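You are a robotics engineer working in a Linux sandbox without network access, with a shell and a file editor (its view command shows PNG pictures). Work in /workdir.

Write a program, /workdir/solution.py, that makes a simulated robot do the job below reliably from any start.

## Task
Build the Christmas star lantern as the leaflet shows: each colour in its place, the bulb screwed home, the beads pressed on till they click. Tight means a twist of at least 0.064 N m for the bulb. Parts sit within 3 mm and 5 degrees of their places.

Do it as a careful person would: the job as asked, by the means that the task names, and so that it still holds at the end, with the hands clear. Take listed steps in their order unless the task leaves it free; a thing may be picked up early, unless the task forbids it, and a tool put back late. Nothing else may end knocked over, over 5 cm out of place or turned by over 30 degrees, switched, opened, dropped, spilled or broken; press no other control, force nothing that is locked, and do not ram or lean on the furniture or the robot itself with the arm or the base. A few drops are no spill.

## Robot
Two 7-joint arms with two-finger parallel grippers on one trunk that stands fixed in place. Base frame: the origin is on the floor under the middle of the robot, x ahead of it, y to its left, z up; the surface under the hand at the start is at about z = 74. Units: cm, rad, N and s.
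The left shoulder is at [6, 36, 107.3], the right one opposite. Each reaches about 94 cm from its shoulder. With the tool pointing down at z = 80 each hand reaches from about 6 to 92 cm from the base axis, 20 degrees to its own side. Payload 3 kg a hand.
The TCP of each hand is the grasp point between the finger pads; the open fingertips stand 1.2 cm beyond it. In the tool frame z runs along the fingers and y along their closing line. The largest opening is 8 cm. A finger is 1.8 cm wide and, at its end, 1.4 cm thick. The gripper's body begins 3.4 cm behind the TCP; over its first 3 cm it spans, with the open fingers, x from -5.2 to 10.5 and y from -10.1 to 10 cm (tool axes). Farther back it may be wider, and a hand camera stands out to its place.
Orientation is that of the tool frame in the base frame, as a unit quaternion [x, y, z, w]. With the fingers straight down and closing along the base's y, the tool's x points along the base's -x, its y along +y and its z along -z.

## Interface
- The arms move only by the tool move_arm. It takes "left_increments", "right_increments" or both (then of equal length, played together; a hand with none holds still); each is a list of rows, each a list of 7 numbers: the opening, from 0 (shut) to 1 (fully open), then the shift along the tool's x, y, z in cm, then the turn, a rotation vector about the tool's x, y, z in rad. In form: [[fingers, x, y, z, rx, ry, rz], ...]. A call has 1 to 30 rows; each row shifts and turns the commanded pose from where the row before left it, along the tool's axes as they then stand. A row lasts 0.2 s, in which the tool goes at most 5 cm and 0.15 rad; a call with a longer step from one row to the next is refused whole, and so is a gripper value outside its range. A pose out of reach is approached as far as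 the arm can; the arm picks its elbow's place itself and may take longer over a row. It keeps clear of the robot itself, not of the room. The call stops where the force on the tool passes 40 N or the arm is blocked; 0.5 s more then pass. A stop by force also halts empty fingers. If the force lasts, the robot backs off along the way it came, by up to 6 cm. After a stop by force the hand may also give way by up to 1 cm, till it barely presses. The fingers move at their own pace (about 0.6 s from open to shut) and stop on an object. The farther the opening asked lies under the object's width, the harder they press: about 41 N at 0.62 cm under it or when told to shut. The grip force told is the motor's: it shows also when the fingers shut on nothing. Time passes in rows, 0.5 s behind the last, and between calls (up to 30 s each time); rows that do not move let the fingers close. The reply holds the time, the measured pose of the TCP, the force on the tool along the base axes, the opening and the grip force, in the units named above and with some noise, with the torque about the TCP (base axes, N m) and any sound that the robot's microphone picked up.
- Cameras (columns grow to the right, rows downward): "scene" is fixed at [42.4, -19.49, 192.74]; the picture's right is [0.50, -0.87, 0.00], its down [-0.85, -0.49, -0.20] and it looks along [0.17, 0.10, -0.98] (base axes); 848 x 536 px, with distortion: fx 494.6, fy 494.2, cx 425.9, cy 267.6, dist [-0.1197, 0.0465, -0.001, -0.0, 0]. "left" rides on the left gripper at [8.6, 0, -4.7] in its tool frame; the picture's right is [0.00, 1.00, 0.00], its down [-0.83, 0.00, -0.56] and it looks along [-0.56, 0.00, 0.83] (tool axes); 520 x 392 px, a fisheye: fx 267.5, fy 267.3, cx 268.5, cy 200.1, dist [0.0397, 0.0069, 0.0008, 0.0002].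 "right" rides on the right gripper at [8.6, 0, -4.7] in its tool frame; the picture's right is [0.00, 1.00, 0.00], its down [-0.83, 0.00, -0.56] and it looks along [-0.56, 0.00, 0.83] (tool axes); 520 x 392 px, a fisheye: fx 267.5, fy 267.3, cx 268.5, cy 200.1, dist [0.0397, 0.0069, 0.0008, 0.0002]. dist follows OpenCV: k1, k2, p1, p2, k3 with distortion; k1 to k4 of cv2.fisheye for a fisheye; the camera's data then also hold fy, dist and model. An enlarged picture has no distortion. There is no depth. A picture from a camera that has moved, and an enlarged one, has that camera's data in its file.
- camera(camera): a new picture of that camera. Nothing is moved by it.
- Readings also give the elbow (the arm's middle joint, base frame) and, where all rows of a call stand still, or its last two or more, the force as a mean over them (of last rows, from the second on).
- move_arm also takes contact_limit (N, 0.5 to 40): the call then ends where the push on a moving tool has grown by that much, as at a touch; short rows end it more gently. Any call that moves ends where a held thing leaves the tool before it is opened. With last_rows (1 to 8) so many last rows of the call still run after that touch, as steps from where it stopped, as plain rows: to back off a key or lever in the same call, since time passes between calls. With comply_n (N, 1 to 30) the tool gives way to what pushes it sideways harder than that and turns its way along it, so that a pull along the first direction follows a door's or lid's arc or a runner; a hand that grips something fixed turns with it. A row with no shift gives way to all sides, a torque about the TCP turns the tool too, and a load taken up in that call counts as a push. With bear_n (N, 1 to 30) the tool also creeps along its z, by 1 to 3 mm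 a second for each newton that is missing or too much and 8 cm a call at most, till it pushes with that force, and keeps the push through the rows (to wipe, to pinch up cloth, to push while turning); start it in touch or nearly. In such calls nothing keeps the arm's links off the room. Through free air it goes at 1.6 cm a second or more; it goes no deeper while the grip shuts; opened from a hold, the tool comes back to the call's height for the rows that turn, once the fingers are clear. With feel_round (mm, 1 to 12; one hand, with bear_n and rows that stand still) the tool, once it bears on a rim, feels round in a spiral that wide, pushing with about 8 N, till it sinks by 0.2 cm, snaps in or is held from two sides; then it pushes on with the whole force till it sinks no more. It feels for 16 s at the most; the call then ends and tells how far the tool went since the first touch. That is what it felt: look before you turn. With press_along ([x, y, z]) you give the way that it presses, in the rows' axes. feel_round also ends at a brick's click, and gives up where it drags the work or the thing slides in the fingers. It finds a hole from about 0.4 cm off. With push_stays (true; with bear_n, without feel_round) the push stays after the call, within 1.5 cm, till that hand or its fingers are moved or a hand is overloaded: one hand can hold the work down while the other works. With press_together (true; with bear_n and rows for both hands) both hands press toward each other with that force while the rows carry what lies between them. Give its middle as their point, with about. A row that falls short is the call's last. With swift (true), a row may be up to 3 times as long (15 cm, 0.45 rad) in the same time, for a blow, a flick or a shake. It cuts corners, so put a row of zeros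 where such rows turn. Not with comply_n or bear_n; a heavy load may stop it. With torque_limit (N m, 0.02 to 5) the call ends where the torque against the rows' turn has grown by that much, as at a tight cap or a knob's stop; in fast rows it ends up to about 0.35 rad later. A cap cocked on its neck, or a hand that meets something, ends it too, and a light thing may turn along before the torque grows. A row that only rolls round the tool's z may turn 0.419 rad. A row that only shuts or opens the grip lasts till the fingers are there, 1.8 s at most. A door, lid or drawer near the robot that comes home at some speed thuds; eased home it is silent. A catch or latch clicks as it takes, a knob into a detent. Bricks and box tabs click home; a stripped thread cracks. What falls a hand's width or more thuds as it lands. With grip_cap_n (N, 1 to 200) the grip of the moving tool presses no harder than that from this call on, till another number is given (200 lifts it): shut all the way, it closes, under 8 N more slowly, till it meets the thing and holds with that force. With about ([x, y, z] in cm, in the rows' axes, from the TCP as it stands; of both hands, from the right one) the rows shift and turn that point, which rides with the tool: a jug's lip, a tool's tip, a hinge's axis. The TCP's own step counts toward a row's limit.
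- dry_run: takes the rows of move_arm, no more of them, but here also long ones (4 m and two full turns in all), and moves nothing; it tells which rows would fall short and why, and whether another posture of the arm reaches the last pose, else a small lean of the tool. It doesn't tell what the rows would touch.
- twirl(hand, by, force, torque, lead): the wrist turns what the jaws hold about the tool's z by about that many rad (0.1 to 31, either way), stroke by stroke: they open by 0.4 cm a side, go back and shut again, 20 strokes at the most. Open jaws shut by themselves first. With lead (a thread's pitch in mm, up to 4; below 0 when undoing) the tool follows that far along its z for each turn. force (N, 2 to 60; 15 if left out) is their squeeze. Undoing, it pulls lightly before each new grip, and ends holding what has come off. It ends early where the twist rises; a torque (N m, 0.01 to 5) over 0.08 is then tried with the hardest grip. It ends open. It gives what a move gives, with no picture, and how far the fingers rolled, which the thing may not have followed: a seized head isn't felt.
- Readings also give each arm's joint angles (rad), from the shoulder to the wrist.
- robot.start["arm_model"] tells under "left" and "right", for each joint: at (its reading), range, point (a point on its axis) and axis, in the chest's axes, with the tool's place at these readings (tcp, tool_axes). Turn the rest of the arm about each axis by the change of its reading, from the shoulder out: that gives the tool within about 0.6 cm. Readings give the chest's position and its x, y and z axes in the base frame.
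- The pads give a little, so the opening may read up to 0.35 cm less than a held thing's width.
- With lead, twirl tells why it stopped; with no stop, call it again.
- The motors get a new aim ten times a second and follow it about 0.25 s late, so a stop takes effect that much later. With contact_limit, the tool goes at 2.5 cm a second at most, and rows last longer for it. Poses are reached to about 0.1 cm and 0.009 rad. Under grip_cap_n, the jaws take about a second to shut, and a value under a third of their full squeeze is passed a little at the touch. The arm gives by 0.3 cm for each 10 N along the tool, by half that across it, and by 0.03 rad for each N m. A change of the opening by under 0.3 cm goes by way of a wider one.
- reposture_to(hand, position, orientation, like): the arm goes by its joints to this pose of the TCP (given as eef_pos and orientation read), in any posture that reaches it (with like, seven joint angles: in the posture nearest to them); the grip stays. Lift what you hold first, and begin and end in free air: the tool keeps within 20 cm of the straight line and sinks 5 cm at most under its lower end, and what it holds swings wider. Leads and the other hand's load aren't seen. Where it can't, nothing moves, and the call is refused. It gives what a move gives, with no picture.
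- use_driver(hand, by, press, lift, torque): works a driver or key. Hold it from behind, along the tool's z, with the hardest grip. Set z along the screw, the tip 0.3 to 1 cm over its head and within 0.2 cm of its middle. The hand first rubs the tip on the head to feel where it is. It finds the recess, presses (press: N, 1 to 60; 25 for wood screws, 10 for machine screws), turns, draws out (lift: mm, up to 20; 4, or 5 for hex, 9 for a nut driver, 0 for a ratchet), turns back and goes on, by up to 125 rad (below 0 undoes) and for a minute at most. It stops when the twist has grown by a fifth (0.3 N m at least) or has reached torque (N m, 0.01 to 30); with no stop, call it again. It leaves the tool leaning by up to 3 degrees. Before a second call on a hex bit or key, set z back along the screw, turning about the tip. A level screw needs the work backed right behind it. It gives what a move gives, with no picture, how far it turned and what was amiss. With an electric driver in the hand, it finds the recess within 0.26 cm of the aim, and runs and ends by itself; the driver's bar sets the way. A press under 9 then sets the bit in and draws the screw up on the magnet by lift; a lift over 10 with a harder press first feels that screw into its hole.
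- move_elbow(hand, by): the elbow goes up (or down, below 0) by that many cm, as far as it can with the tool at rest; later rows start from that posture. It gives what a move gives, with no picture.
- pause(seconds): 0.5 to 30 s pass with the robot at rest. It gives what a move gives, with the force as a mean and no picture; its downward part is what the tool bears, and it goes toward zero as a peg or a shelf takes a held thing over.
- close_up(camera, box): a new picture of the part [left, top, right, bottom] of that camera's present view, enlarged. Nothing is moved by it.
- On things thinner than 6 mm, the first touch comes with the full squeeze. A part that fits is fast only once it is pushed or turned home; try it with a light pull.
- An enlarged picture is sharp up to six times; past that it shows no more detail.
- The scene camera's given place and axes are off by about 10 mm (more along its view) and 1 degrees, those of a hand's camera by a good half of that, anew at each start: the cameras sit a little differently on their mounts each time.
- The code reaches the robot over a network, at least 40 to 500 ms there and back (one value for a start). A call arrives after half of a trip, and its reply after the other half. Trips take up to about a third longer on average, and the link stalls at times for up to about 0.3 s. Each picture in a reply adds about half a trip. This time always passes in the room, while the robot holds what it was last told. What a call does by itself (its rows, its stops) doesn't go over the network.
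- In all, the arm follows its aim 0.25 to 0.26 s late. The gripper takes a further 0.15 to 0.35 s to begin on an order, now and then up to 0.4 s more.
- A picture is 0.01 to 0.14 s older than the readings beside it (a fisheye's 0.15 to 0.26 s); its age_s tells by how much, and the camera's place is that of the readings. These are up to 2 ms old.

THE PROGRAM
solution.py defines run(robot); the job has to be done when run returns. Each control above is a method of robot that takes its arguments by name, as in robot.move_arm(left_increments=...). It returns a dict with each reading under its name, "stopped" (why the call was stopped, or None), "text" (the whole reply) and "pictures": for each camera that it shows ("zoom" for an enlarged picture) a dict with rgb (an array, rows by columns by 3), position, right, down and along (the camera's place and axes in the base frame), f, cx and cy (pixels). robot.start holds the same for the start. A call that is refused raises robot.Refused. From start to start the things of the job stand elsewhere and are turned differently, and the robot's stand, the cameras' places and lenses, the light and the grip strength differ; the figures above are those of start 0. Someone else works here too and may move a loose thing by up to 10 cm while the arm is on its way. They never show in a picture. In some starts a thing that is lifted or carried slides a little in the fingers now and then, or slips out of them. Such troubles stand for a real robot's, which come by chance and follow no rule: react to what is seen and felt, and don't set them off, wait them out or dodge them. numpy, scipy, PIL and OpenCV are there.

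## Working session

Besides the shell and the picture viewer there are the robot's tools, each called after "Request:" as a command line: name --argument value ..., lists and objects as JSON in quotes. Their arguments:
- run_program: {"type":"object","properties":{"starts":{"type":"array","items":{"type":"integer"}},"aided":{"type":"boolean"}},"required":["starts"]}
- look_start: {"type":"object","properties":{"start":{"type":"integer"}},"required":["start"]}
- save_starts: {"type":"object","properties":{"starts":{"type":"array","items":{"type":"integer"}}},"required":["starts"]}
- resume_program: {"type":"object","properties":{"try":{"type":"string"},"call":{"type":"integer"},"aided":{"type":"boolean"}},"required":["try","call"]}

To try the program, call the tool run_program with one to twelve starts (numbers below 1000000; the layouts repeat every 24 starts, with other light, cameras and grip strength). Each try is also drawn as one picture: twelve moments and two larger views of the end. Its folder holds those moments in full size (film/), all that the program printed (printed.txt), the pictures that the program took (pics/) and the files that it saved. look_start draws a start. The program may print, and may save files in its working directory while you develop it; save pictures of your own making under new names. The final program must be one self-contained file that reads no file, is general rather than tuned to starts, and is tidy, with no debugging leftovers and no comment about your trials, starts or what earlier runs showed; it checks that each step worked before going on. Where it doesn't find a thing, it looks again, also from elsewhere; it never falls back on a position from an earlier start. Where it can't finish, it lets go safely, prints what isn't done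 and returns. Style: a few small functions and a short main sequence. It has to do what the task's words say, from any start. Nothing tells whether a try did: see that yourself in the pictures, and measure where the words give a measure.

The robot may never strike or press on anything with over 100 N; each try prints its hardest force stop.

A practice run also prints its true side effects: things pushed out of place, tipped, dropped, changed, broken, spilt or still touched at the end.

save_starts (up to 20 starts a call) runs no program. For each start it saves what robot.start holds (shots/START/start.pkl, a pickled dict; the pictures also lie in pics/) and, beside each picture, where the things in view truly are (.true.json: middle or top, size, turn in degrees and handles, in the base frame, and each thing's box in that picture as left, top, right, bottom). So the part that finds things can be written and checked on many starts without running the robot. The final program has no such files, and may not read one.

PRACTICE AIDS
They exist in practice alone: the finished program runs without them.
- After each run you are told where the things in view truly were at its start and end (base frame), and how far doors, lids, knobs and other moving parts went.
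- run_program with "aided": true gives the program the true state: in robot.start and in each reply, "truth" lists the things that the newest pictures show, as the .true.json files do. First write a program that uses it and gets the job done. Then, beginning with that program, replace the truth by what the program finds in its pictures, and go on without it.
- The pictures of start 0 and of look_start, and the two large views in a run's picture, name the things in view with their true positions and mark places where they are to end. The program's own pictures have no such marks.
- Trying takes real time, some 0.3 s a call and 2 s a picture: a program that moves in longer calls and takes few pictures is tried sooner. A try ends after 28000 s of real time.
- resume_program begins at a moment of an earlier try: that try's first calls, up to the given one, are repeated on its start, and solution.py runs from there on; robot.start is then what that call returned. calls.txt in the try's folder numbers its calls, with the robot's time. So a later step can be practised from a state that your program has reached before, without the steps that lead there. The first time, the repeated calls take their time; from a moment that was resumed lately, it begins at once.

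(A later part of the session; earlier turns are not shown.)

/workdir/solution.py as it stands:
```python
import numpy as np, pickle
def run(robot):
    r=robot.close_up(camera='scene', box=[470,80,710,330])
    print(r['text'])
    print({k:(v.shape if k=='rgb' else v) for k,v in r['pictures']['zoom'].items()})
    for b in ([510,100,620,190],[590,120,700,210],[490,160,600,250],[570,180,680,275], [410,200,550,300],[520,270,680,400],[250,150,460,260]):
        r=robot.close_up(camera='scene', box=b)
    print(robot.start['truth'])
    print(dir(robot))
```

View /workdir/runs/003_start6/pics/001_zoom.png

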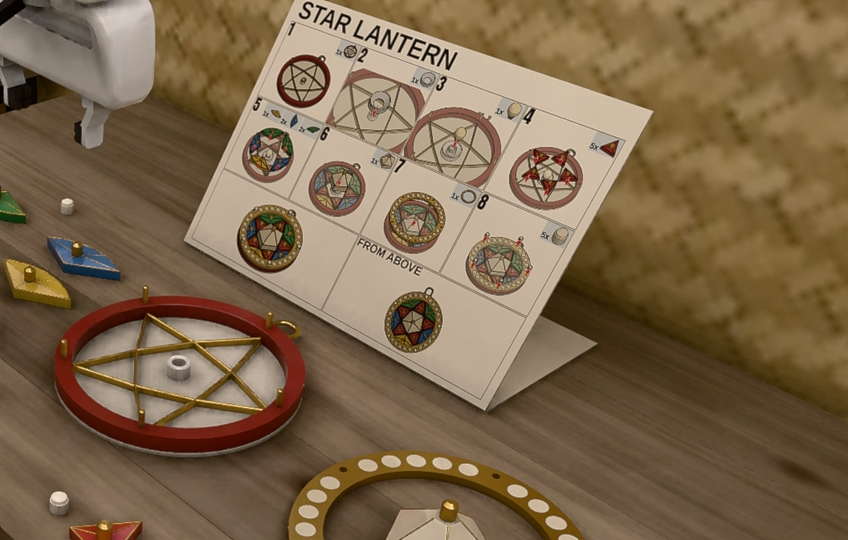

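View /workdir/runs/003_start6/film.png

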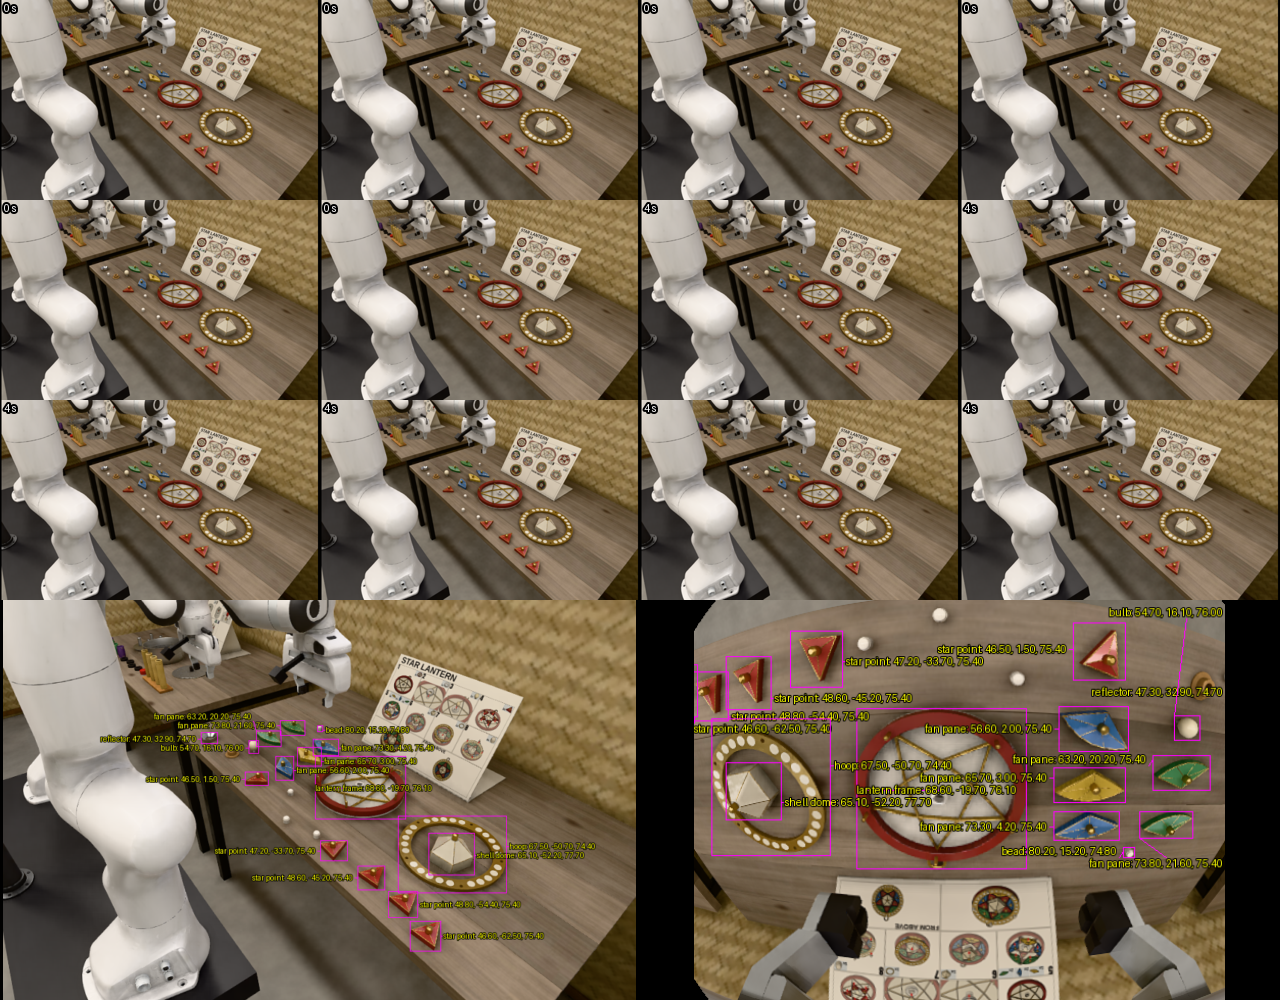

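View /workdir/runs/003_start6/pics/006_zoom.png

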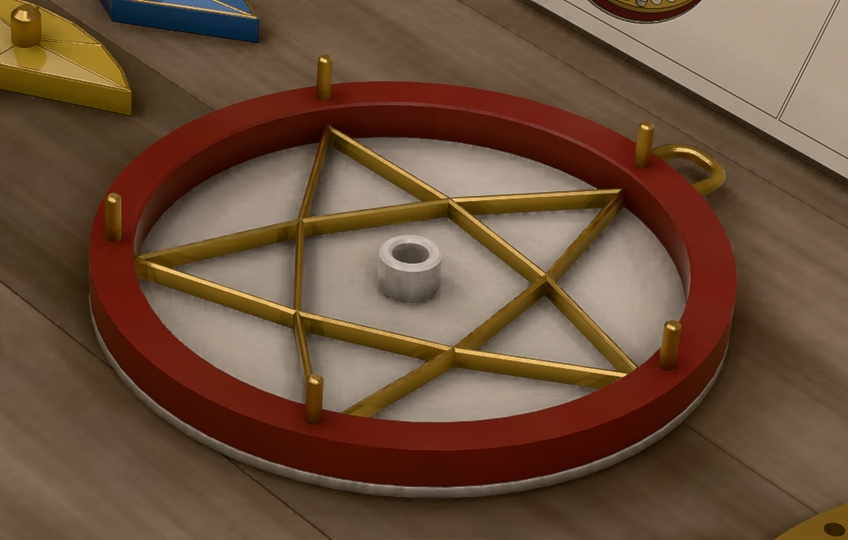

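```bash
cd /workdir/runs/003_start6/pics; python3 -c "
from PIL import Image
ims=[Image.open(f'00{i}_zoom.png') for i in (2,3,4,5)]
print([i.size for i in ims])
m=Image.new('RGB',(848*2,540*2))
for j in range(4): m.paste(ims[j],(848*(j%2),540*(j//2)))
m.save('/tmp/m.png')
ims=[Image.open(f'00{i}_zoom.png') for i in (7,8)]
m=Image.new('RGB',(848*2,540))
for j in range(2): m.paste(ims[j],(848*(j%2),540*(j//2)))
m.save('/tmp/m2.png')
"
```

```text
[(848, 540), (848, 540), (848, 540), (848, 540)]
```

View /tmp/m.png

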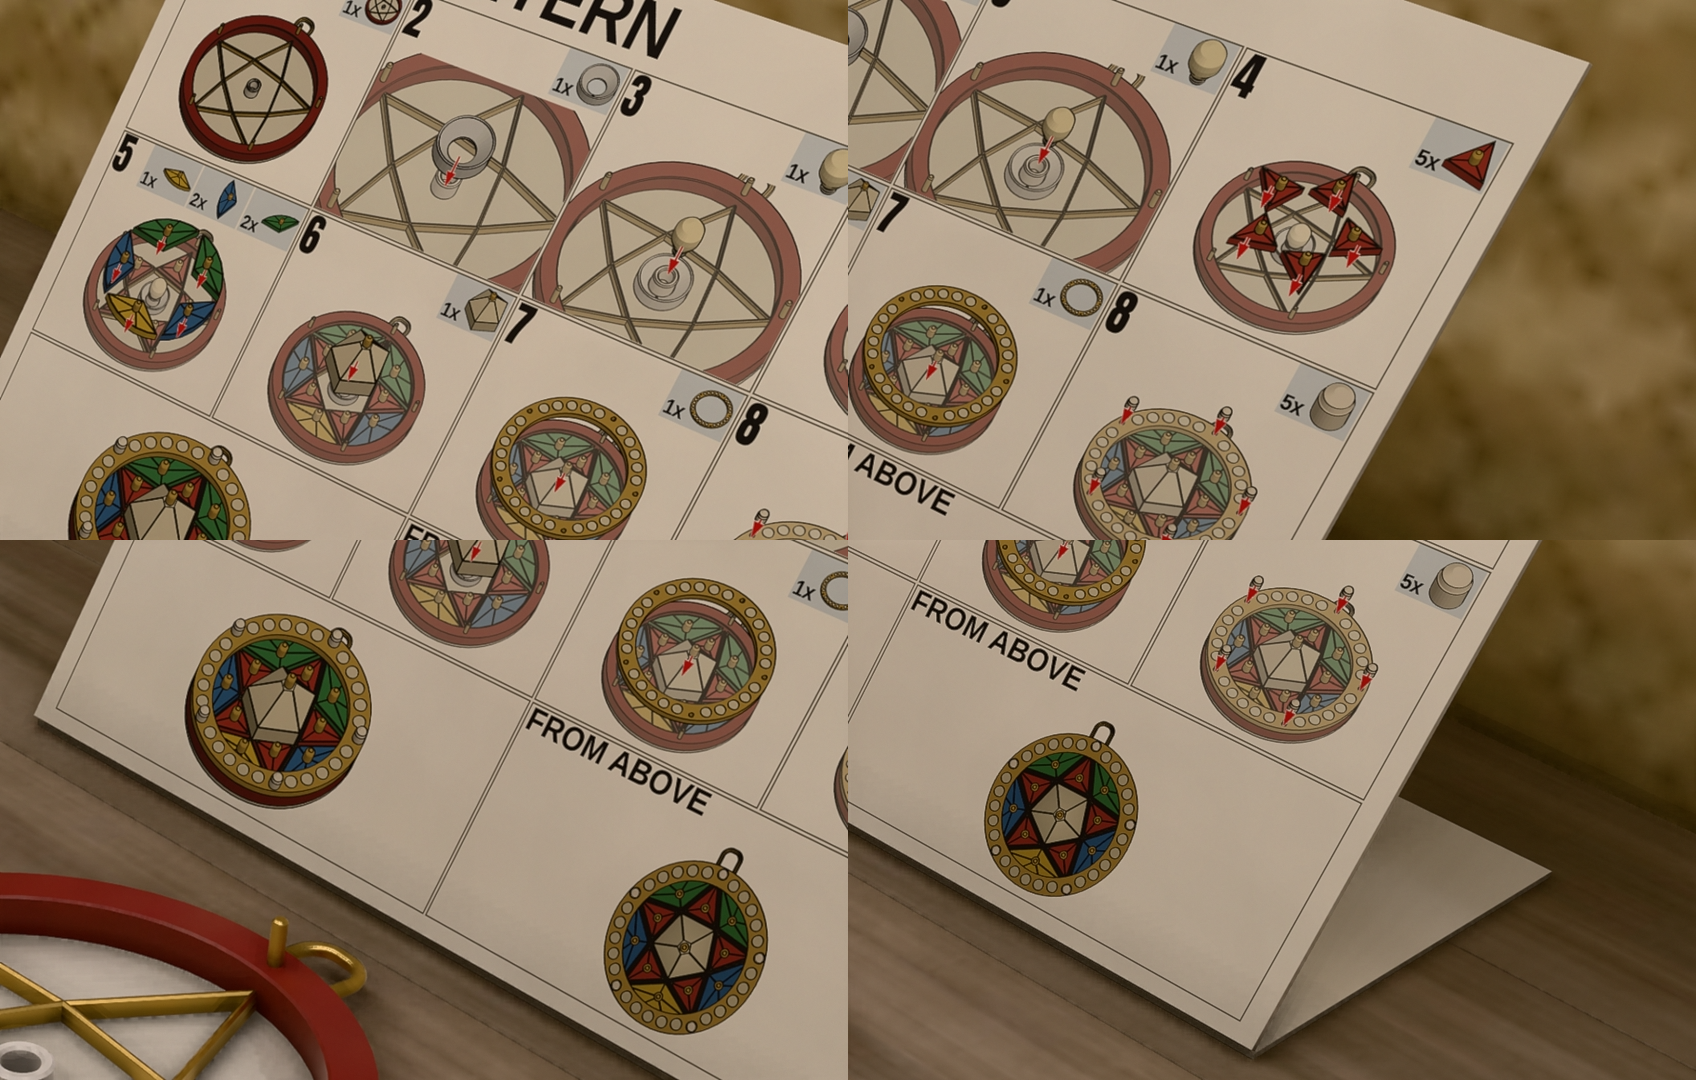

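View /tmp/m2.png

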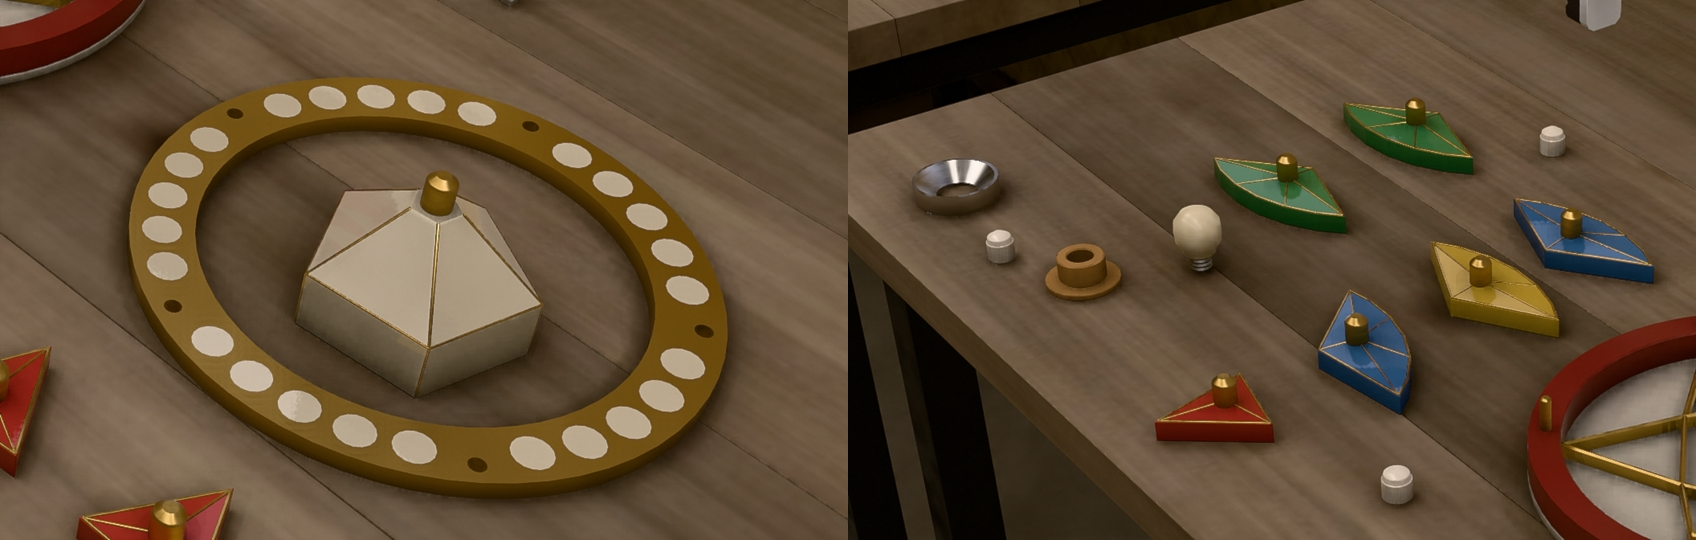

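```bash
cd /workdir; cat > /tmp/summ2.py <<'E'
import json,pickle,numpy as np,collections
import matplotlib
E
python3 /tmp/summ2.py; cat > /tmp/summ2.py <<'E'
import json,pickle,numpy as np,collections
for s in range(24):
    th={}
    for c in ['scene','left','right']:
        for t in json.load(open(f'shots/{s}/pics/000_{c}.true.json'))['things']:
            th[(t['name'],tuple(t['centre']))]=t
    o=[]
    for t in th.values():
        c=np.array(t['centre'][:2]); dl=np.hypot(*(c-[6,36])); dr=np.hypot(*(c-[6,-36]))
        if dr>78 or t['name']=='lantern frame': o.append(f"{t['name'].split()[-1]}({c[0]:.0f},{c[1]:.0f}) L{dl:.0f} R{dr:.0f}")
    print(s,'; '.join(o))
E
python3 /tmp/summ2.py; which gcc g++ cc; pip list 2>/dev/null
```

```text
0 frame(70,-15) L82 R68; pane(91,24) L86 R104; pane(81,9) L80 R87; pane(70,24) L65 R88; reflector(60,32) L54 R87
1 frame(66,-22) L83 R61; pane(69,16) L66 R82; pane(76,2) L77 R80; pane(58,26) L53 R82; bead(86,7) L86 R91
2 frame(69,-22) L85 R64; pane(85,18) L81 R96; pane(79,1) L81 R82; pane(68,20) L64 R84
3 frame(62,-15) L76 R60; pane(84,18) L80 R95; pane(78,7) L77 R83; pane(64,32) L58 R89; bulb(66,19) L62 R82; bead(50,30) L45 R79
4 frame(64,-16) L78 R61; pane(79,33) L73 R100; pane(73,18) L69 R86; pane(77,6) L77 R82; pane(84,21) L79 R97; reflector(59,31) L53 R85
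5 frame(66,-16) L80 R63; pane(80,30) L75 R100; pane(67,19) L63 R82; pane(77,5) L77 R82; point(76,19) L72 R89; pane(66,35) L60 R93; reflector(51,36) L45 R84
6 frame(69,-20) L84 R65; pane(74,22) L69 R89; pane(73,4) L74 R78; pane(63,20) L59 R80; reflector(47,33) L41 R80; bead(80,15) L77 R90
7 frame(66,-16) L80 R64; pane(80,4) L81 R84; pane(77,21) L72 R91; reflector(58,36) L52 R89; bulb(56,24) L51 R78; bead(64,31) L58 R88
8 frame(72,-24) L90 R67; pane(84,22) L79 R97; pane(84,1) L86 R87; pane(72,12) L70 R81; reflector(58,26) L53 R80
9 frame(68,-11) L77 R66; pane(76,25) L71 R93; pane(70,14) L68 R81; pane(85,8) L83 R90; pane(80,37) L74 R103; reflector(66,35) L60 R93; bulb(65,26) L60 R86
10 frame(69,-15) L81 R66; pane(86,29) L81 R103; pane(80,6) L80 R85; pane(72,28) L67 R92; reflector(61,27) L55 R83; bead(87,6) L87 R91
11 frame(63,-11) L74 R62; pane(78,31) L72 R99; pane(68,12) L67 R79; pane(81,20) L77 R93; pane(66,39) L60 R96; bulb(57,35) L51 R87
12 frame(69,-30) L91 R63; pane(83,11) L81 R91; pane(83,-8) L88 R82; pane(72,9) L71 R79; bulb(62,21) L57 R80
13 frame(73,-20) L87 R68; pane(77,20) L72 R90; pane(82,-0) L84 R84; point(51,30) L45 R80; pane(89,16) L86 R98; reflector(66,24) L61 R85; bulb(60,22) L55 R79
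14 frame(63,-30) L87 R58; pane(76,14) L74 R86; pane(83,-1) L86 R85
15 frame(64,-15) L77 R62; pane(74,22) L70 R90; pane(77,8) L76 R83; pane(61,26) L56 R83; reflector(90,16) L87 R99; bulb(64,36) L58 R93; bead(81,20) L76 R94
16 frame(59,-19) L77 R56; pane(84,24) L79 R98; pane(86,6) L86 R91; point(48,31) L43 R80; pane(68,23) L63 R86; bead(58,31) L52 R84
17 frame(66,-26) L87 R61; pane(81,18) L77 R92; pane(87,-0) L89 R89; pane(57,26) L52 R81; reflector(69,15) L67 R81
18 frame(68,-20) L84 R64; pane(76,19) L72 R89; pane(78,4) L79 R82; pane(61,23) L57 R81; reflector(51,28) L45 R78
19 frame(68,-26) L87 R63; pane(74,20) L70 R88; pane(71,7) L71 R78; bead(67,15) L65 R80
20 frame(71,-24) L89 R66; pane(84,15) L81 R93; pane(83,-5) L87 R83; pane(70,20) L66 R85
21 frame(68,-31) L92 R62; pane(76,20) L72 R90
22 frame(75,-14) L85 R72; pane(94,28) L89 R109; pane(75,7) L75 R82; pane(85,13) L83 R93; pane(73,33) L67 R96; reflector(67,22) L63 R84
23 frame(68,-30) L90 R62; pane(76,13) L73 R85; pane(83,-5) L87 R83Traceback (most recent call last):
  File "/tmp/summ2.py", line 2, in <module>
    import matplotlib
ModuleNotFoundError: No module named 'matplotlib'
which: no gcc in (/usr/local/sbin:/usr/local/bin:/usr/sbin:/usr/bin:/sbin:/bin)
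which: no g++ in (/usr/local/sbin:/usr/local/bin:/usr/sbin:/usr/bin:/sbin:/bin)
which: no cc in (/usr/local/sbin:/usr/local/bin:/usr/sbin:/usr/bin:/sbin:/bin)
```

```bash
cd /workdir; mkdir -p dev; cat > dev/base.py <<'E'
import numpy as np, pickle, time
from scipy.spatial.transform import Rotation as Rot
def down(yaw=0., lean=0., lean_dir=None):
    R=Rot.from_euler('z',yaw).as_matrix()@np.diag([-1.,1,-1])
    if lean:
        d=yaw if lean_dir is None else lean_dir
        R=Rot.from_rotvec(-lean*np.array([-np.sin(d),np.cos(d),0])).as_matrix()@R
    return R
class A:
    def __init__(s,robot): s.r=robot; s.last=robot.start; s.log=[]; s.g={'left':1.,'right':1.}
    def pose(s,h): return np.array(s.last[h+'_eef_pos']),Rot.from_quat(s.last[h+'_orientation']).as_matrix()
    def rows(s,h,p,R,step=4.,rs=.13):
        p0,R0=s.pose(h); w=Rot.from_matrix(R0.T@R).as_rotvec()
        n=int(max(1,np.ceil(np.linalg.norm(p-p0)/step),np.ceil(np.linalg.norm(w)/rs)))
        out=[];Rc=R0
        for i in range(n):
            out.append([s.g[h],*map(float,Rc.T@(p-p0)/n),*map(float,w/n)]); Rc=Rc@Rot.from_rotvec(w/n).as_matrix()
        return out
    def go(s,h,p,R,step=4.,**k):
        p=np.array(p,float); rows=s.rows(h,p,R,step)
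        while rows:
            t=time.time(); s.last=s.r.move_arm(**{h+'_increments':rows[:30]},**k); rows=rows[30:]
            if s.last['stopped']: break
        q,Q=s.pose(h)
        print('go',h,np.round(p,2),'err',np.round(q-p,2),np.round(Rot.from_matrix(Q@R.T).as_rotvec(),4),'stopped',s.last['stopped'],'t',s.last['t'],'real %.1f'%(time.time()-t),list(s.last.get('pictures',{})),'F',s.last[h+'_force'])
        return s.last
    def zoom(s,h,box):
        t=time.time(); r=s.r.close_up(camera=h,box=box); print('zoom real %.1f'%(time.time()-t),r['text']); 
        s.log.append(dict(pic=r['pictures']['zoom'],pose=s.pose(h),hand=h,box=box)); return r['pictures']['zoom']
    def cam(s,h):
        t=time.time(); r=s.r.camera(camera=h); print('cam real %.1f'%(time.time()-t),r['text']); 
        s.log.append(dict(pic=r['pictures'][h],pose=s.pose(h),hand=h,box=None)); return r['pictures'][h]
    def save(s): pickle.dump(s.log,open('log.pkl','wb'))
E
cat dev/base.py - > solution.py <<'E'
def run(robot):
    a=A(robot)
    r=a.go('right',[66,-20,95],down()); print(r['text']); print({k:v for k,v in r.items() if k not in('text','pictures')})
    for c,p in r['pictures'].items(): print(c,{k:(v.shape if k=='rgb' else v) for k,v in p.items()})
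    a.go('right',[66,-20,95],down())
    a.cam('right')
    for b in ([0,0,520,392],[100,50,420,290],[200,150,320,240],[0,0,100,100]):
        p=a.zoom('right',b); print({k:(v.shape if k=='rgb' else v) for k,v in p.items()})
    r=robot.pause(seconds=0.5); print(r['text'], list(r.get('pictures',{})))
    for lean in (0,0.5,0.8):
      for d in (80,86,88,89):
        p=np.array([6+d,-36,80.]); 
        rows=a.rows('right',p,down(0,lean),step=100,rs=3)
        t=time.time(); r=robot.dry_run(right_increments=rows); print(lean,d,time.time()-t,r)
    a.save()
E
```

```text
(no output)
```

Request:
run_program --starts '[6]'

```text
start 6: the program ran to its end; ended at 10 s after 20 calls; force stops 0; side effects: none; picture: runs/004_start6/film.png
truly, at the start (base frame, cm): lantern frame middle [68.6, -19.7, 76.1], turned -96.0 degrees; star point middle [47.2, -33.7, 75.4], turned -95.0 degrees; fan pane middle [73.8, 21.6, 75.4], turned 101.0 degrees; star point middle [48.6, -45.2, 75.4], turned -83.0 degrees; fan pane middle [56.6, 2.0, 75.4], turned -110.0 degrees; star point middle [48.8, -54.4, 75.4], turned -89.0 degrees; fan pane middle [65.7, 3.0, 75.4], turned -87.0 degrees; star point middle [46.6, -62.5, 75.4], turned -84.0 degrees; fan pane middle [73.3, 4.2, 75.4], turned -82.0 degrees; star point middle [46.5, 1.5, 75.4], turned 77.0 degrees; fan pane middle [63.2, 20.2, 75.4], turned 102.0 degrees; shell dome middle [65.1, -52.2, 77.7], turned -49.0 degrees; reflector middle [47.3, 32.9, 74.7], turned -39.0 degrees; hoop middle [67.5, -50.7, 74.4], turned -77.0 degrees; bulb middle [54.7, 16.1, 76.0], turned -94.0 degrees; bead middle [80.2, 15.2, 74.8], turned -42.0 degrees
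truly, at the end (base frame, cm): lantern frame middle [68.6, -19.7, 76.1], turned -96.0 degrees; star point middle [47.2, -33.7, 75.4], turned -95.0 degrees; fan pane middle [73.8, 21.6, 75.4], turned 101.0 degrees; star point middle [48.6, -45.2, 75.4], turned -83.0 degrees; fan pane middle [56.6, 2.0, 75.4], turned -110.0 degrees; star point middle [48.8, -54.4, 75.4], turned -89.0 degrees; fan pane middle [65.7, 3.0, 75.4], turned -87.0 degrees; star point middle [46.6, -62.5, 75.4], turned -84.0 degrees; fan pane middle [73.3, 4.2, 75.4], turned -82.0 degrees; star point middle [46.5, 1.5, 75.4], turned 77.0 degrees; fan pane middle [63.2, 20.2, 75.4], turned 102.0 degrees; shell dome middle [65.1, -52.2, 77.7], turned -49.0 degrees; reflector middle [47.3, 32.9, 74.7], turned -39.0 degrees; hoop middle [67.5, -50.7, 74.4], turned -77.0 degrees; bulb middle [54.7, 16.1, 76.0], turned -94.0 degrees; bead middle [80.2, 15.2, 74.8], turned -42.0 degrees
]
chest axes: [[1.0, 0.0, 0.0], [0.0, 1.0, 0.0], [0.0, 0.0, 1.0]] []
0 80 1.1190040111541748 {'stopped': None, 'text': 'every row is in reach', 'every row is in reach': '', 'pictures': {}}
0 86 0.6576926708221436 {'stopped': None, 'text': 'right hand would fall short: row 1 (row 1: the arm is stretched; short by 7.3 cm and 0.0 rad; no clear posture reaches the last pose from here)', 'right hand would fall short': 'row 1 (row 1: the arm is stretched; short by 7.3 cm and 0.0 rad; no clear posture reaches the last pose from here)', 'pictures': {}}
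0 88 0.5492861270904541 {'stopped': None, 'text': 'right hand would fall short: row 1 (row 1: the arm is stretched; short by 9.6 cm and 0.0 rad; no clear posture reaches the last pose from here)', 'right hand would fall short': 'row 1 (row 1: the arm is stretched; short by 9.6 cm and 0.0 rad; no clear posture reaches the last pose from here)', 'pictures': {}}
0 89 0.5761270523071289 {'stopped': None, 'text': 'right hand would fall short: row 1 (row 1: the arm is stretched; short by 10.7 cm and 0.0 rad; no clear posture reaches the last pose from here)', 'right hand would fall short': 'row 1 (row 1: the arm is stretched; short by 10.7 cm and 0.0 rad; no clear posture reaches the last pose from here)', 'pictures': {}}
0.5 80 0.3849680423736572 {'stopped': None, 'text': 'every row is in reach', 'every row is in reach': '', 'pictures': {}}
0.5 86 0.34120726585388184 {'stopped': None, 'text': 'every row is in reach', 'every row is in reach': '', 'pictures': {}}
0.5 88 0.3269927501678467 {'stopped': None, 'text': 'every row is in reach', 'every row is in reach': '', 'pictures': {}}
0.5 89 0.5425693988800049 {'stopped': None, 'text': 'right hand would fall short: row 1 (row 1: the arm is stretched; short by 0.8 cm and 0.017 rad; no clear posture reaches the last pose from here)', 'right hand would fall short': 'row 1 (row 1: the arm is stretched; short by 0.8 cm and 0.017 rad; no clear posture reaches the last pose from here)', 'pictures': {}}
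0.8 80 0.3187122344970703 {'stopped': None, 'text': 'every row is in reach', 'every row is in reach': '', 'pictures': {}}
0.8 86 0.30677032470703125 {'stopped': None, 'text': 'every row is in reach', 'every row is in reach': '', 'pictures': {}}
0.8 88 0.305952787399292 {'stopped': None, 'text': 'every row is in reach', 'every row is in reach': '', 'pictures': {}}
0.8 89 0.4150979518890381 {'stopped': None, 'text': 'every row is in reach', 'every row is in reach': '', 'pictures': {}}
```

```bash
cd /workdir; d=$(ls -d runs/* | tail -1); ls $d $d/pics; cut -c1-900 $d/printed.txt
```

```text
runs/004_start6:
calls.txt
film
film.png
log.pkl
pics
printed.txt
solution.py

runs/004_start6/pics:
000_left.json
000_left.png
000_right.json
000_right.png
000_scene.json
000_scene.png
003_right.json
003_right.png
004_zoom.json
004_zoom.png
005_zoom.json
005_zoom.png
006_zoom.json
006_zoom.png
007_zoom.json
007_zoom.png
go right [ 66. -20.  95.] err [ 0.13 -0.08 -0.01] [0.    0.002 0.   ] stopped None t 1.6 real 1.2 [] F [1.1, 0.7, 0.3]
t: 1.6
left_eef_pos: [46.15, 26.35, 100.03]
left_orientation: [0.0, 1.0, 0.0, 0.0]
left_force: [0.7, -0.4, 0.4]
left_wrist_torque: [0.0, 0.01, 0.02]
left_gripper_width: 8.0
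left_gripper_force: 0.1
left_joint angles: [0.124, -0.312, 0.112, 2.602, 0.045, 0.85, 0.201]
left_elbow: [3.93, 35.19, 139.92]
right_eef_pos: [66.13, -20.08, 94.99]
right_orientation: [0.0, 1.0, 0.0, -0.001]
right_force: [1.1, 0.7, 0.3]
right_wrist_torque: [0.03, 0.01, 0.03]
right_gripper_width: 8.03
right_gripper_force: 0.1
right_joint angles: [0.204, 0.354, 0.059, 1.915, -0.026, 0.874, 0.278]
right_elbow: [24.33, -31.64, 134.25]
right joints allow a turn about the tool's z of: [1.92, -4.538]
chest position: [0.01, 0.0, 107.3]
chest axes: [[1.0, 0.0, -0.0001], [0.0, 1.0, 0.0001], [0.0001, -0.0001, 1.0]]
{'stopped': None, 't': 1.6, 'left_eef_pos': [46.15, 26.35, 100.03], 'left_orientation': [0.0, 1.0, 0.0, 0.0], 'left_force': [0.7, -0.4, 0.4], 'left_wrist_torque': [0.0, 0.01, 0.02], 'left_gripper_width': 8.0, 'left_gripper_force': 0.1, 'left_joint angles': [0.124, -0.312, 0.112, 2.602, 0.045, 0.85, 0.201], 'left_elbow': [3.93, 35.19, 139.92], 'right_eef_pos': [66.13, -20.08, 94.99], 'right_orientation': [0.0, 1.0, 0.0, -0.001], 'right_force': [1.1, 0.7, 0.3], 'right_wrist_torque': [0.03, 0.01, 0.03], 'right_gripper_width': 8.03, 'right_gripper_force': 0.1, 'right_joint angles': [0.204, 0.354, 0.059, 1.915, -0.026, 0.874, 0.278], 'right_elbow': [24.33, -31.64, 134.25], "right joints allow a turn about the tool's z of": [1.92, -4.538], 'chest position': [0.01, 0.0, 107.3], 'chest axes': [[1.0, 0.0, -0.0001], [0.0, 1.0, 0.0001], [0.0001, -0.0001, 1.0]]}
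go right [ 66. -20.  95.] err [-0.06  0.06  0.  ] [0. 0. 0.] stopped None t 2.6 real 0.6 [] F [0.5, -0.3, 0.5]
cam real 2.1 taken
zoom real 1.9 0.45 times; it has an f, cx and cy of its own
{'position': array([ 57.33, -19.96,  99.81]), 'right': array([ 1.e-03,  1.e+00, -5.e-04]), 'down': array([ 8.266e-01, -5.000e-04,  5.629e-01]), 'along': array([ 0.5629, -0.0009, -0.8266]), 'f': 121.2, 'cx': 259.8, 'cy': 259.8, 'age_s': 0.174, 'rgb': (520, 520, 3)}
zoom real 1.7 1.30 times; it has an f, cx and cy of its own
{'position': array([ 57.33, -19.96,  99.81]), 'right': array([ 1.e-03,  1.e+00, -5.e-04]), 'down': array([ 8.266e-01, -5.000e-04,  5.629e-01]), 'along': array([ 0.5629, -0.001 , -0.8266]), 'f': 347.5, 'cx': 277.3, 'cy': 314.6, 'age_s': 0.19, 'rgb': (520, 520, 3)}
zoom real 1.7 4.22 times; it has an f, cx and cy of its own
{'position': array([ 57.33, -19.96,  99.81]), 'right': array([ 1.e-03,  1.e+00, -5.e-04]), 'down': array([ 8.266e-01, -5.000e-04,  5.629e-01]), 'along': array([ 0.5629, -0.001 , -0.8266]), 'f': 1129.0, 'cx': 297.7, 'cy': 282.2, 'age_s': 0.196, 'rgb': (520, 520, 3)}
zoom real 1.5 1.14 times; it has an f, cx and cy of its own
{'position': array([ 57.33, -19.96,  99.81]), 'right': array([ 1.e-03,  1.e+00, -5.e-04]), 'down': array([ 8.266e-01, -5.000e-04,  5.629e-01]), 'along': array([ 0.5629, -0.001 , -0.8266]), 'f': 306.0, 'cx': 656.0, 'cy': 656.0, 'age_s': 0.192, 'rgb': (520, 520, 3)}
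t: 6.1
left_eef_pos: [46.12, 26.35, 100.03]
left_orientation: [0.0, 1.0, 0.0, 0.0]
left_force: [0.4, 0.1, -0.3]
left_mean force: [0.07, -0.17, -0.09]
left_wrist_torque: [0.0, 0.01, 0.04]
left_gripper_width: 8.0
left_gripper_force: 0.0
left_joint angles: [0.124, -0.312, 0.112, 2.602, 0.045, 0.85, 0.201]
left_elbow: [3.93, 35.19, 139.92]
right_eef_pos: [65.94, -19.95, 95.0]
right_orientation: [0.0, 1.0, 0.0, 0.0]
right_force: [0.1, 0.3, -0.5]
right_mean force: [0.0, 0.03, -0.03]
right_wrist_torque: [0.0, -0.02, 0.0]
right_gripper_width: 8.03
right_gripper_force: 0.1
right_joint angles: [0.206, 0.351, 0.059, 1.922, -0.026, 0.871, 0.279]
right_elbow: [24.46, -31.63, 134.15]
chest position: [-0.01, 0.01, 107.3]
chest axes: [[1.0, 0.0, 0.0], [0.0, 1.0, 0.0], [0.0, 0.0, 1.0]] []
0 80 1.1190040111541748 {'stopped': None, 'text': 'every row is in reach', 'every row is in reach': '', 'pictures': {}}
0 86 0.6576926708221436 {'stopped': None, 'text': 'right hand would fall short: row 1 (row 1: the arm is stretched; short by 7.3 cm and 0.0 rad; no clear posture reaches the last pose from here)', 'right hand would fall short': 'row 1 (row 1: the arm is stretched; short by 7.3 cm and 0.0 rad; no clear posture reaches the last pose from here)', 'pictures': {}}
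0 88 0.5492861270904541 {'stopped': None, 'text': 'right hand would fall short: row 1 (row 1: the arm is stretched; short by 9.6 cm and 0.0 rad; no clear posture reaches the last pose from here)', 'right hand would fall short': 'row 1 (row 1: the arm is stretched; short by 9.6 cm and 0.0 rad; no clear posture reaches the last pose from here)', 'pictures': {}}
0 89 0.5761270523071289 {'stopped': None, 'text': 'right hand would fall short: row 1 (row 1: the arm is stretched; short by 10.7 cm and 0.0 rad; no clear posture reaches the last pose from here)', 'right hand would fall short': 'row 1 (row 1: the arm is stretched; short by 10.7 cm and 0.0 rad; no clear posture reaches the last pose from here)', 'pictures': {}}
0.5 80 0.3849680423736572 {'stopped': None, 'text': 'every row is in reach', 'every row is in reach': '', 'pictures': {}}
0.5 86 0.34120726585388184 {'stopped': None, 'text': 'every row is in reach', 'every row is in reach': '', 'pictures': {}}
0.5 88 0.3269927501678467 {'stopped': None, 'text': 'every row is in reach', 'every row is in reach': '', 'pictures': {}}
0.5 89 0.5425693988800049 {'stopped': None, 'text': 'right hand would fall short: row 1 (row 1: the arm is stretched; short by 0.8 cm and 0.017 rad; no clear posture reaches the last pose from here)', 'right hand would fall short': 'row 1 (row 1: the arm is stretched; short by 0.8 cm and 0.017 rad; no clear posture reaches the last pose from here)', 'pictures': {}}
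0.8 80 0.3187122344970703 {'stopped': None, 'text': 'every row is in reach', 'every row is in reach': '', 'pictures': {}}
0.8 86 0.30677032470703125 {'stopped': None, 'text': 'every row is in reach', 'every row is in reach': '', 'pictures': {}}
0.8 88 0.305952787399292 {'stopped': None, 'text': 'every row is in reach', 'every row is in reach': '', 'pictures': {}}
0.8 89 0.4150979518890381 {'stopped': None, 'text': 'every row is in reach', 'every row is in reach': '', 'pictures': {}}
```

```bash
cd /workdir; cat > dev/mont.py <<'E'
import sys
from PIL import Image, ImageDraw
out=sys.argv[1]; cols=int(sys.argv[2]); fs=sys.argv[3:]
ims=[Image.open(f).convert('RGB') for f in fs]
w=max(i.width for i in ims);h=max(i.height for i in ims)
m=Image.new('RGB',(w*cols,h*((len(ims)+cols-1)//cols)))
d=ImageDraw.Draw(m)
for j,i in enumerate(ims):
    m.paste(i,(w*(j%cols),h*(j//cols))); d.text((w*(j%cols)+3,h*(j//cols)+3),fs[j].split('/')[-1],fill=(255,255,0))
m.save(out)
E
python3 dev/mont.py /tmp/m.png 3 runs/004_start6/pics/00[3-7]*.png
```

```text
(no output)
```

View /tmp/m.png

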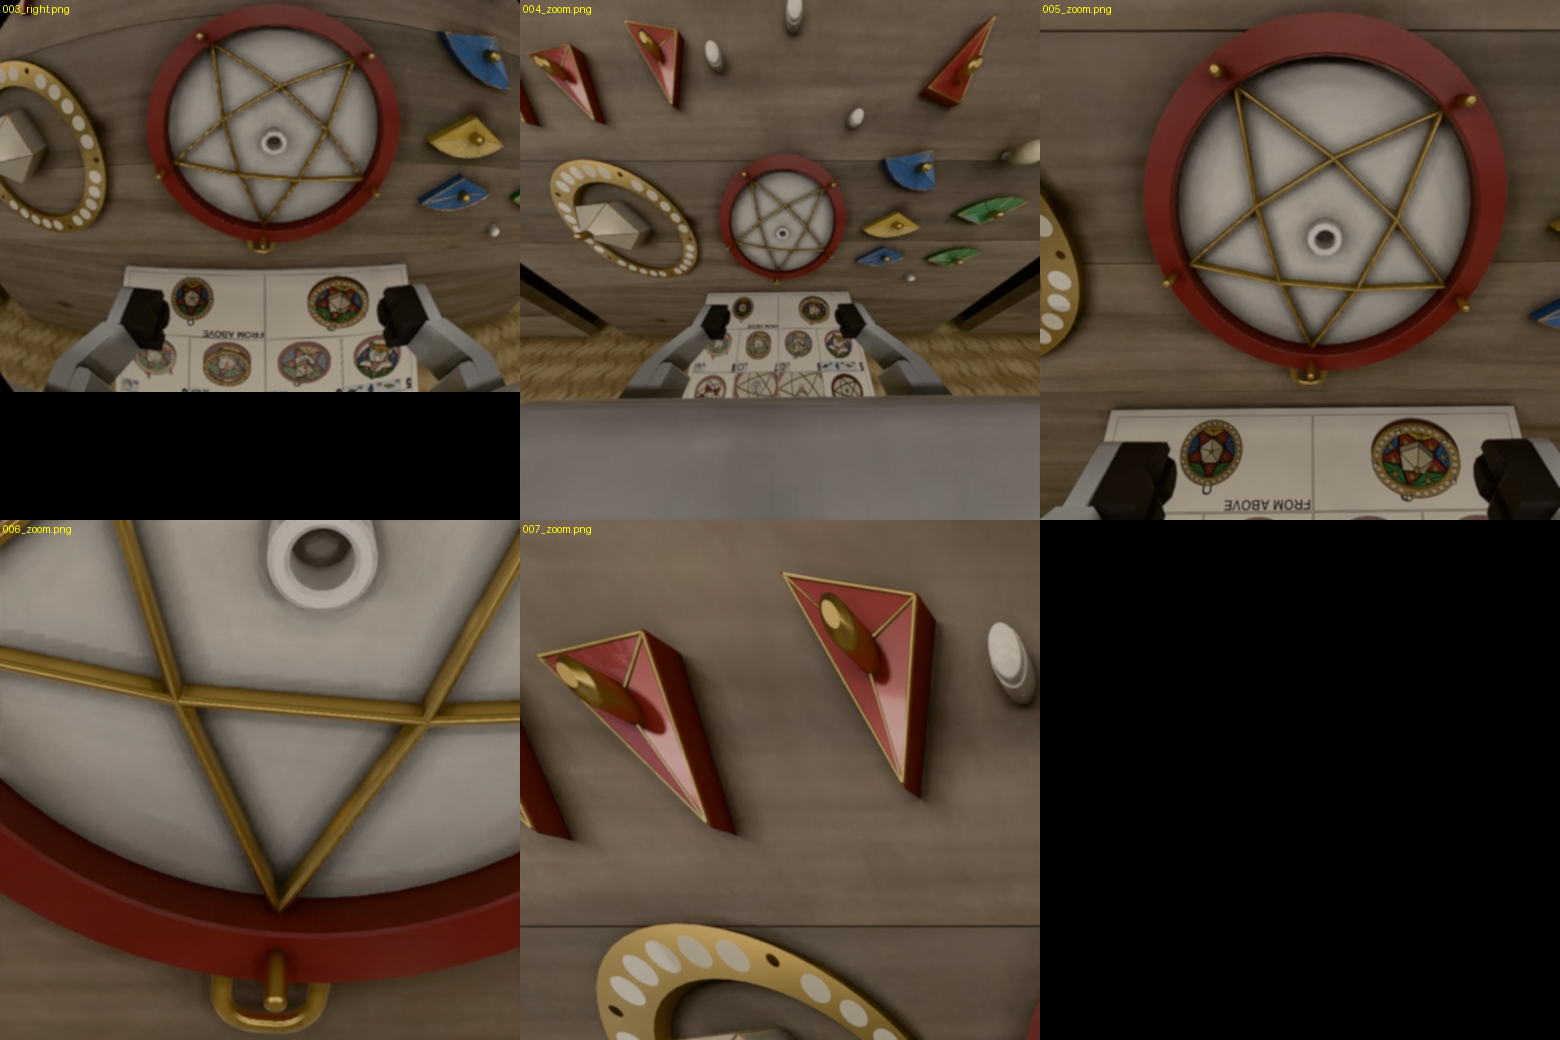

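```bash
cd /workdir; cat >> dev/base.py <<'E'
CAM_P=np.array([8.6,0,-4.7]); CAM_R=np.array([[0,1,0],[-.8266,0,-.5628],[-.5628,0,.8266]]).T
def fish(pc,pic):
    pc=np.atleast_2d(pc); r=np.hypot(pc[:,0],pc[:,1])+1e-9; th=np.arctan2(r,pc[:,2]); k=pic['dist']
    d=th*(1+k[0]*th**2+k[1]*th**4+k[2]*th**6+k[3]*th**8)
    return np.c_[pic['f']*d*pc[:,0]/r+pic['cx'],pic['fy']*d*pc[:,1]/r+pic['cy']]
def boxfor(a,h,pt,rad):
    p,R=a.pose(h); pc=(R@CAM_R).T@(np.array(pt)-p-R@CAM_P); pic=a.r.start['pictures'][h]
    u=fish(pc,pic)[0]; s=rad/np.linalg.norm(pc)*pic['f']
    return [int(max(0,u[0]-s)),int(max(0,u[1]-s)),int(min(520,u[0]+s)),int(min(392,u[1]+s))]
def view(a,h,pt,dist,yaw,lean,rad,tag,off=0.):
    R=down(yaw,lean); ax=R@CAM_R@np.array([0,np.sin(off),np.cos(off)]); p=np.array(pt)-dist*ax-R@CAM_P
    a.go(h,p,R); a.r.pause(seconds=0.5); a.last=a.r.pause(seconds=0.5); a.zoom(h,boxfor(a,h,pt,rad)); a.log[-1]['tag']=tag
E
cat dev/base.py - > solution.py <<'E'
def run(robot):
    a=A(robot); T=robot.start['truth']
    def get(n,i=0): return np.array([t['centre'] for t in T if t['name']==n][i])
    a.go('left',[40,45,105],down())
    H=get('hoop')
    for yaw,lean,d in [(0,0,30),(1.2,-.3,28),(2.4,-.4,30),(-1.2,0,30),(0,-.6,26),(0.3,0.3,36)]:
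        view(a,'right',H,d,yaw,lean,14,'hoop')
    D=get('shell dome')
    for yaw,lean,d in [(0,0,19),(1.3,0,19),(-1.2,0,19),(0,-.5,19),(0,0.5,30)]:
        view(a,'right',D,d,yaw,lean,6,'dome')
    F=get('lantern frame')
    for yaw,lean,d in [(0,0,30),(1.4,-.1,28),(-1.2,0,30),(0,-.6,26),(0.3,0.35,33)]:
        view(a,'right',F,d,yaw,lean,14,'frame')
    for yaw,lean,d in [(0,0,15),(1.0,0,15),(0,-.6,12),(0.,0.35,20)]:
        view(a,'right',F+[0,0,-1],d,yaw,lean,3.5,'socket')
    Pn=F+[11.2*np.cos(np.radians(138)),11.2*np.sin(np.radians(138)),0]-[1.5,0,0]
    for yaw,lean,d in [(0,0,15),(1.0,0,15),(0,-.6,12),(-0.7,0.6,25)]:
        view(a,'right',Pn,d,yaw,lean,3.5,'pin')
    for tag,c,rad in [('point',get('star point'),4),('fan',get('fan pane',1),6.5),('bulb',get('bulb'),2.8),('bead',np.array([52.,-9.5,74.8]),2.5),('refl',get('reflector'),3.5)]:
        for yaw,lean,d in [(0,0,16),(1.3,0,16),(0.5,-.5,14),(0.5,0.65,27)]:
            if tag=='refl': yaw=.8+yaw*.5
            view(a,'right',c,d,yaw,lean,rad,tag)
    a.save()
E
```

```text
(no output)
```

Request:
run_program --starts '[6]' --aided true

```text
start 6: the program ran to its end; ended at 263 s after 177 calls; force stops 0; side effects: none; picture: runs/005_start6/film.png
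truly, at the start (base frame, cm): lantern frame middle [68.6, -19.7, 76.1], turned -96.0 degrees; star point middle [47.2, -33.7, 75.4], turned -95.0 degrees; fan pane middle [73.8, 21.6, 75.4], turned 101.0 degrees; star point middle [48.6, -45.2, 75.4], turned -83.0 degrees; fan pane middle [56.6, 2.0, 75.4], turned -110.0 degrees; star point middle [48.8, -54.4, 75.4], turned -89.0 degrees; fan pane middle [65.7, 3.0, 75.4], turned -87.0 degrees; star point middle [46.6, -62.5, 75.4], turned -84.0 degrees; fan pane middle [73.3, 4.2, 75.4], turned -82.0 degrees; star point middle [46.5, 1.5, 75.4], turned 77.0 degrees; fan pane middle [63.2, 20.2, 75.4], turned 102.0 degrees; shell dome middle [65.1, -52.2, 77.7], turned -49.0 degrees; reflector middle [47.3, 32.9, 74.7], turned -39.0 degrees; hoop middle [67.5, -50.7, 74.4], turned -77.0 degrees; bulb middle [54.7, 16.1, 76.0], turned -94.0 degrees; bead middle [80.2, 15.2, 74.8], turned -42.0 degrees
truly, at the end (base frame, cm): lantern frame middle [68.6, -19.7, 76.1], turned -96.0 degrees; star point middle [47.2, -33.7, 75.4], turned -95.0 degrees; fan pane middle [73.8, 21.6, 75.4], turned 101.0 degrees; star point middle [48.6, -45.2, 75.4], turned -83.0 degrees; fan pane middle [56.6, 2.0, 75.4], turned -110.0 degrees; star point middle [48.8, -54.4, 75.4], turned -89.0 degrees; fan pane middle [65.7, 3.0, 75.4], turned -87.0 degrees; star point middle [46.6, -62.5, 75.4], turned -84.0 degrees; fan pane middle [73.3, 4.2, 75.4], turned -82.0 degrees; star point middle [46.5, 1.5, 75.4], turned 77.0 degrees; fan pane middle [63.2, 20.2, 75.4], turned 102.0 degrees; shell dome middle [65.1, -52.2, 77.7], turned -49.0 degrees; reflector middle [47.3, 32.9, 74.7], turned -39.0 degrees; hoop middle [67.5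, -50.7, 74.4], turned -77.0 degrees; bulb middle [54.7, 16.1, 76.0], turned -94.0 degrees; bead middle [80.2, 15.2, 74.8], turned -42.0 degrees
 f, cx and cy of its own
go right [42.64 -5.63 85.43] err [-0.07 -0.14  0.16] [-0.0029 -0.0001  0.0024] stopped None t 189.4 real 2.2 [] F [-0.4, -0.3, 0.0]
zoom real 1.9 3.92 times; it has an f, cx and cy of its own
go right [54.3  16.1  84.53] err [-0.09 -0.1  -0.14] [-0.002  0.004 -0.006] stopped None t 194.7 real 1.6 [] F [0.7, -0.3, 0.4]
zoom real 1.9 5.37 times; it has an f, cx and cy of its own
go right [54.59 15.71 84.53] err [0.11 0.09 0.12] [ 0.0016  0.0012 -0.003 ] stopped None t 200.9 real 3.0 [] F [-0.6, -0.9, 0.6]
zoom real 2.0 5.43 times; it has an f, cx and cy of its own
go right [58.15 17.98 81.69] err [-1.3  -0.77  1.1 ] [ 0.1434 -0.1132  0.2777] stopped None t 206.7 real 2.9 [] F [0.1, 0.0, 0.1]
zoom real 2.0 4.96 times; it has an f, cx and cy of its own
go right [40.74  8.47 86.03] err [-0.05 -0.02  0.09] [ 0.003   0.0021 -0.0042] stopped None t 212.6 real 2.9 [] F [0.0, -0.4, -0.6]
zoom real 1.8 7.25 times; it has an f, cx and cy of its own
go right [51.6  -9.5  83.33] err [-0.02  0.06 -0.04] [ 0.     0.    -0.002] stopped None t 218.0 real 2.4 [] F [-0.2, 0.1, 0.4]
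zoom real 1.8 6.10 times; it has an f, cx and cy of its own
go right [51.89 -9.89 83.33] err [ 0.17 -0.07  0.04] [-0.0012  0.0016 -0.0002] stopped None t 224.0 real 2.8 [] F [0.0, 0.2, 0.0]
zoom real 1.8 6.11 times; it has an f, cx and cy of its own
go right [55.45 -7.62 80.49] err [ 0.03 -0.16  0.03] [-0.0025 -0.0017  0.0037] stopped None t 230.2 real 2.3 [] F [0.0, 0.2, 0.0]
zoom real 1.8 5.36 times; it has an f, cx and cy of its own
go right [ 38.04 -17.13  84.83] err [-0.12  0.18 -0.13] [-0.0003 -0.0027 -0.01  ] stopped None t 236.7 real 3.5 [] F [0.6, 0.4, 0.0]
zoom real 1.9 7.25 times; it has an f, cx and cy of its own
go right [47.02 32.61 83.23] err [-0.33  0.    0.46] [0.0018 0.0008 0.0037] stopped None t 244.0 real 3.0 [] F [0.5, -0.7, -0.8]
zoom real 2.0 4.43 times; it has an f, cx and cy of its own
go right [47.25 32.5  83.23] err [ 0.24  0.05 -0.19] [-0.0015 -0.0013  0.0048] stopped None t 248.9 real 1.8 [] F [0.5, -0.8, -1.1]
zoom real 2.0 4.23 times; it has an f, cx and cy of its own
go right [49.25 36.31 80.39] err [-1.61 -3.62  2.73] [ 0.4674 -0.1509  0.3767] stopped None t 253.9 real 1.4 [] F [0.0, 0.7, -0.4]
zoom real 1.9 4.27 times; it has an f, cx and cy of its own
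go right [39.38 19.1  84.73] err [ 0.02 -0.05  0.08] [-0.0041 -0.0032 -0.0044] stopped None t 259.5 real 1.8 [] F [1.0, -0.1, 0.2]
zoom real 1.9 7.25 times; it has an f, cx and cy of its own
```

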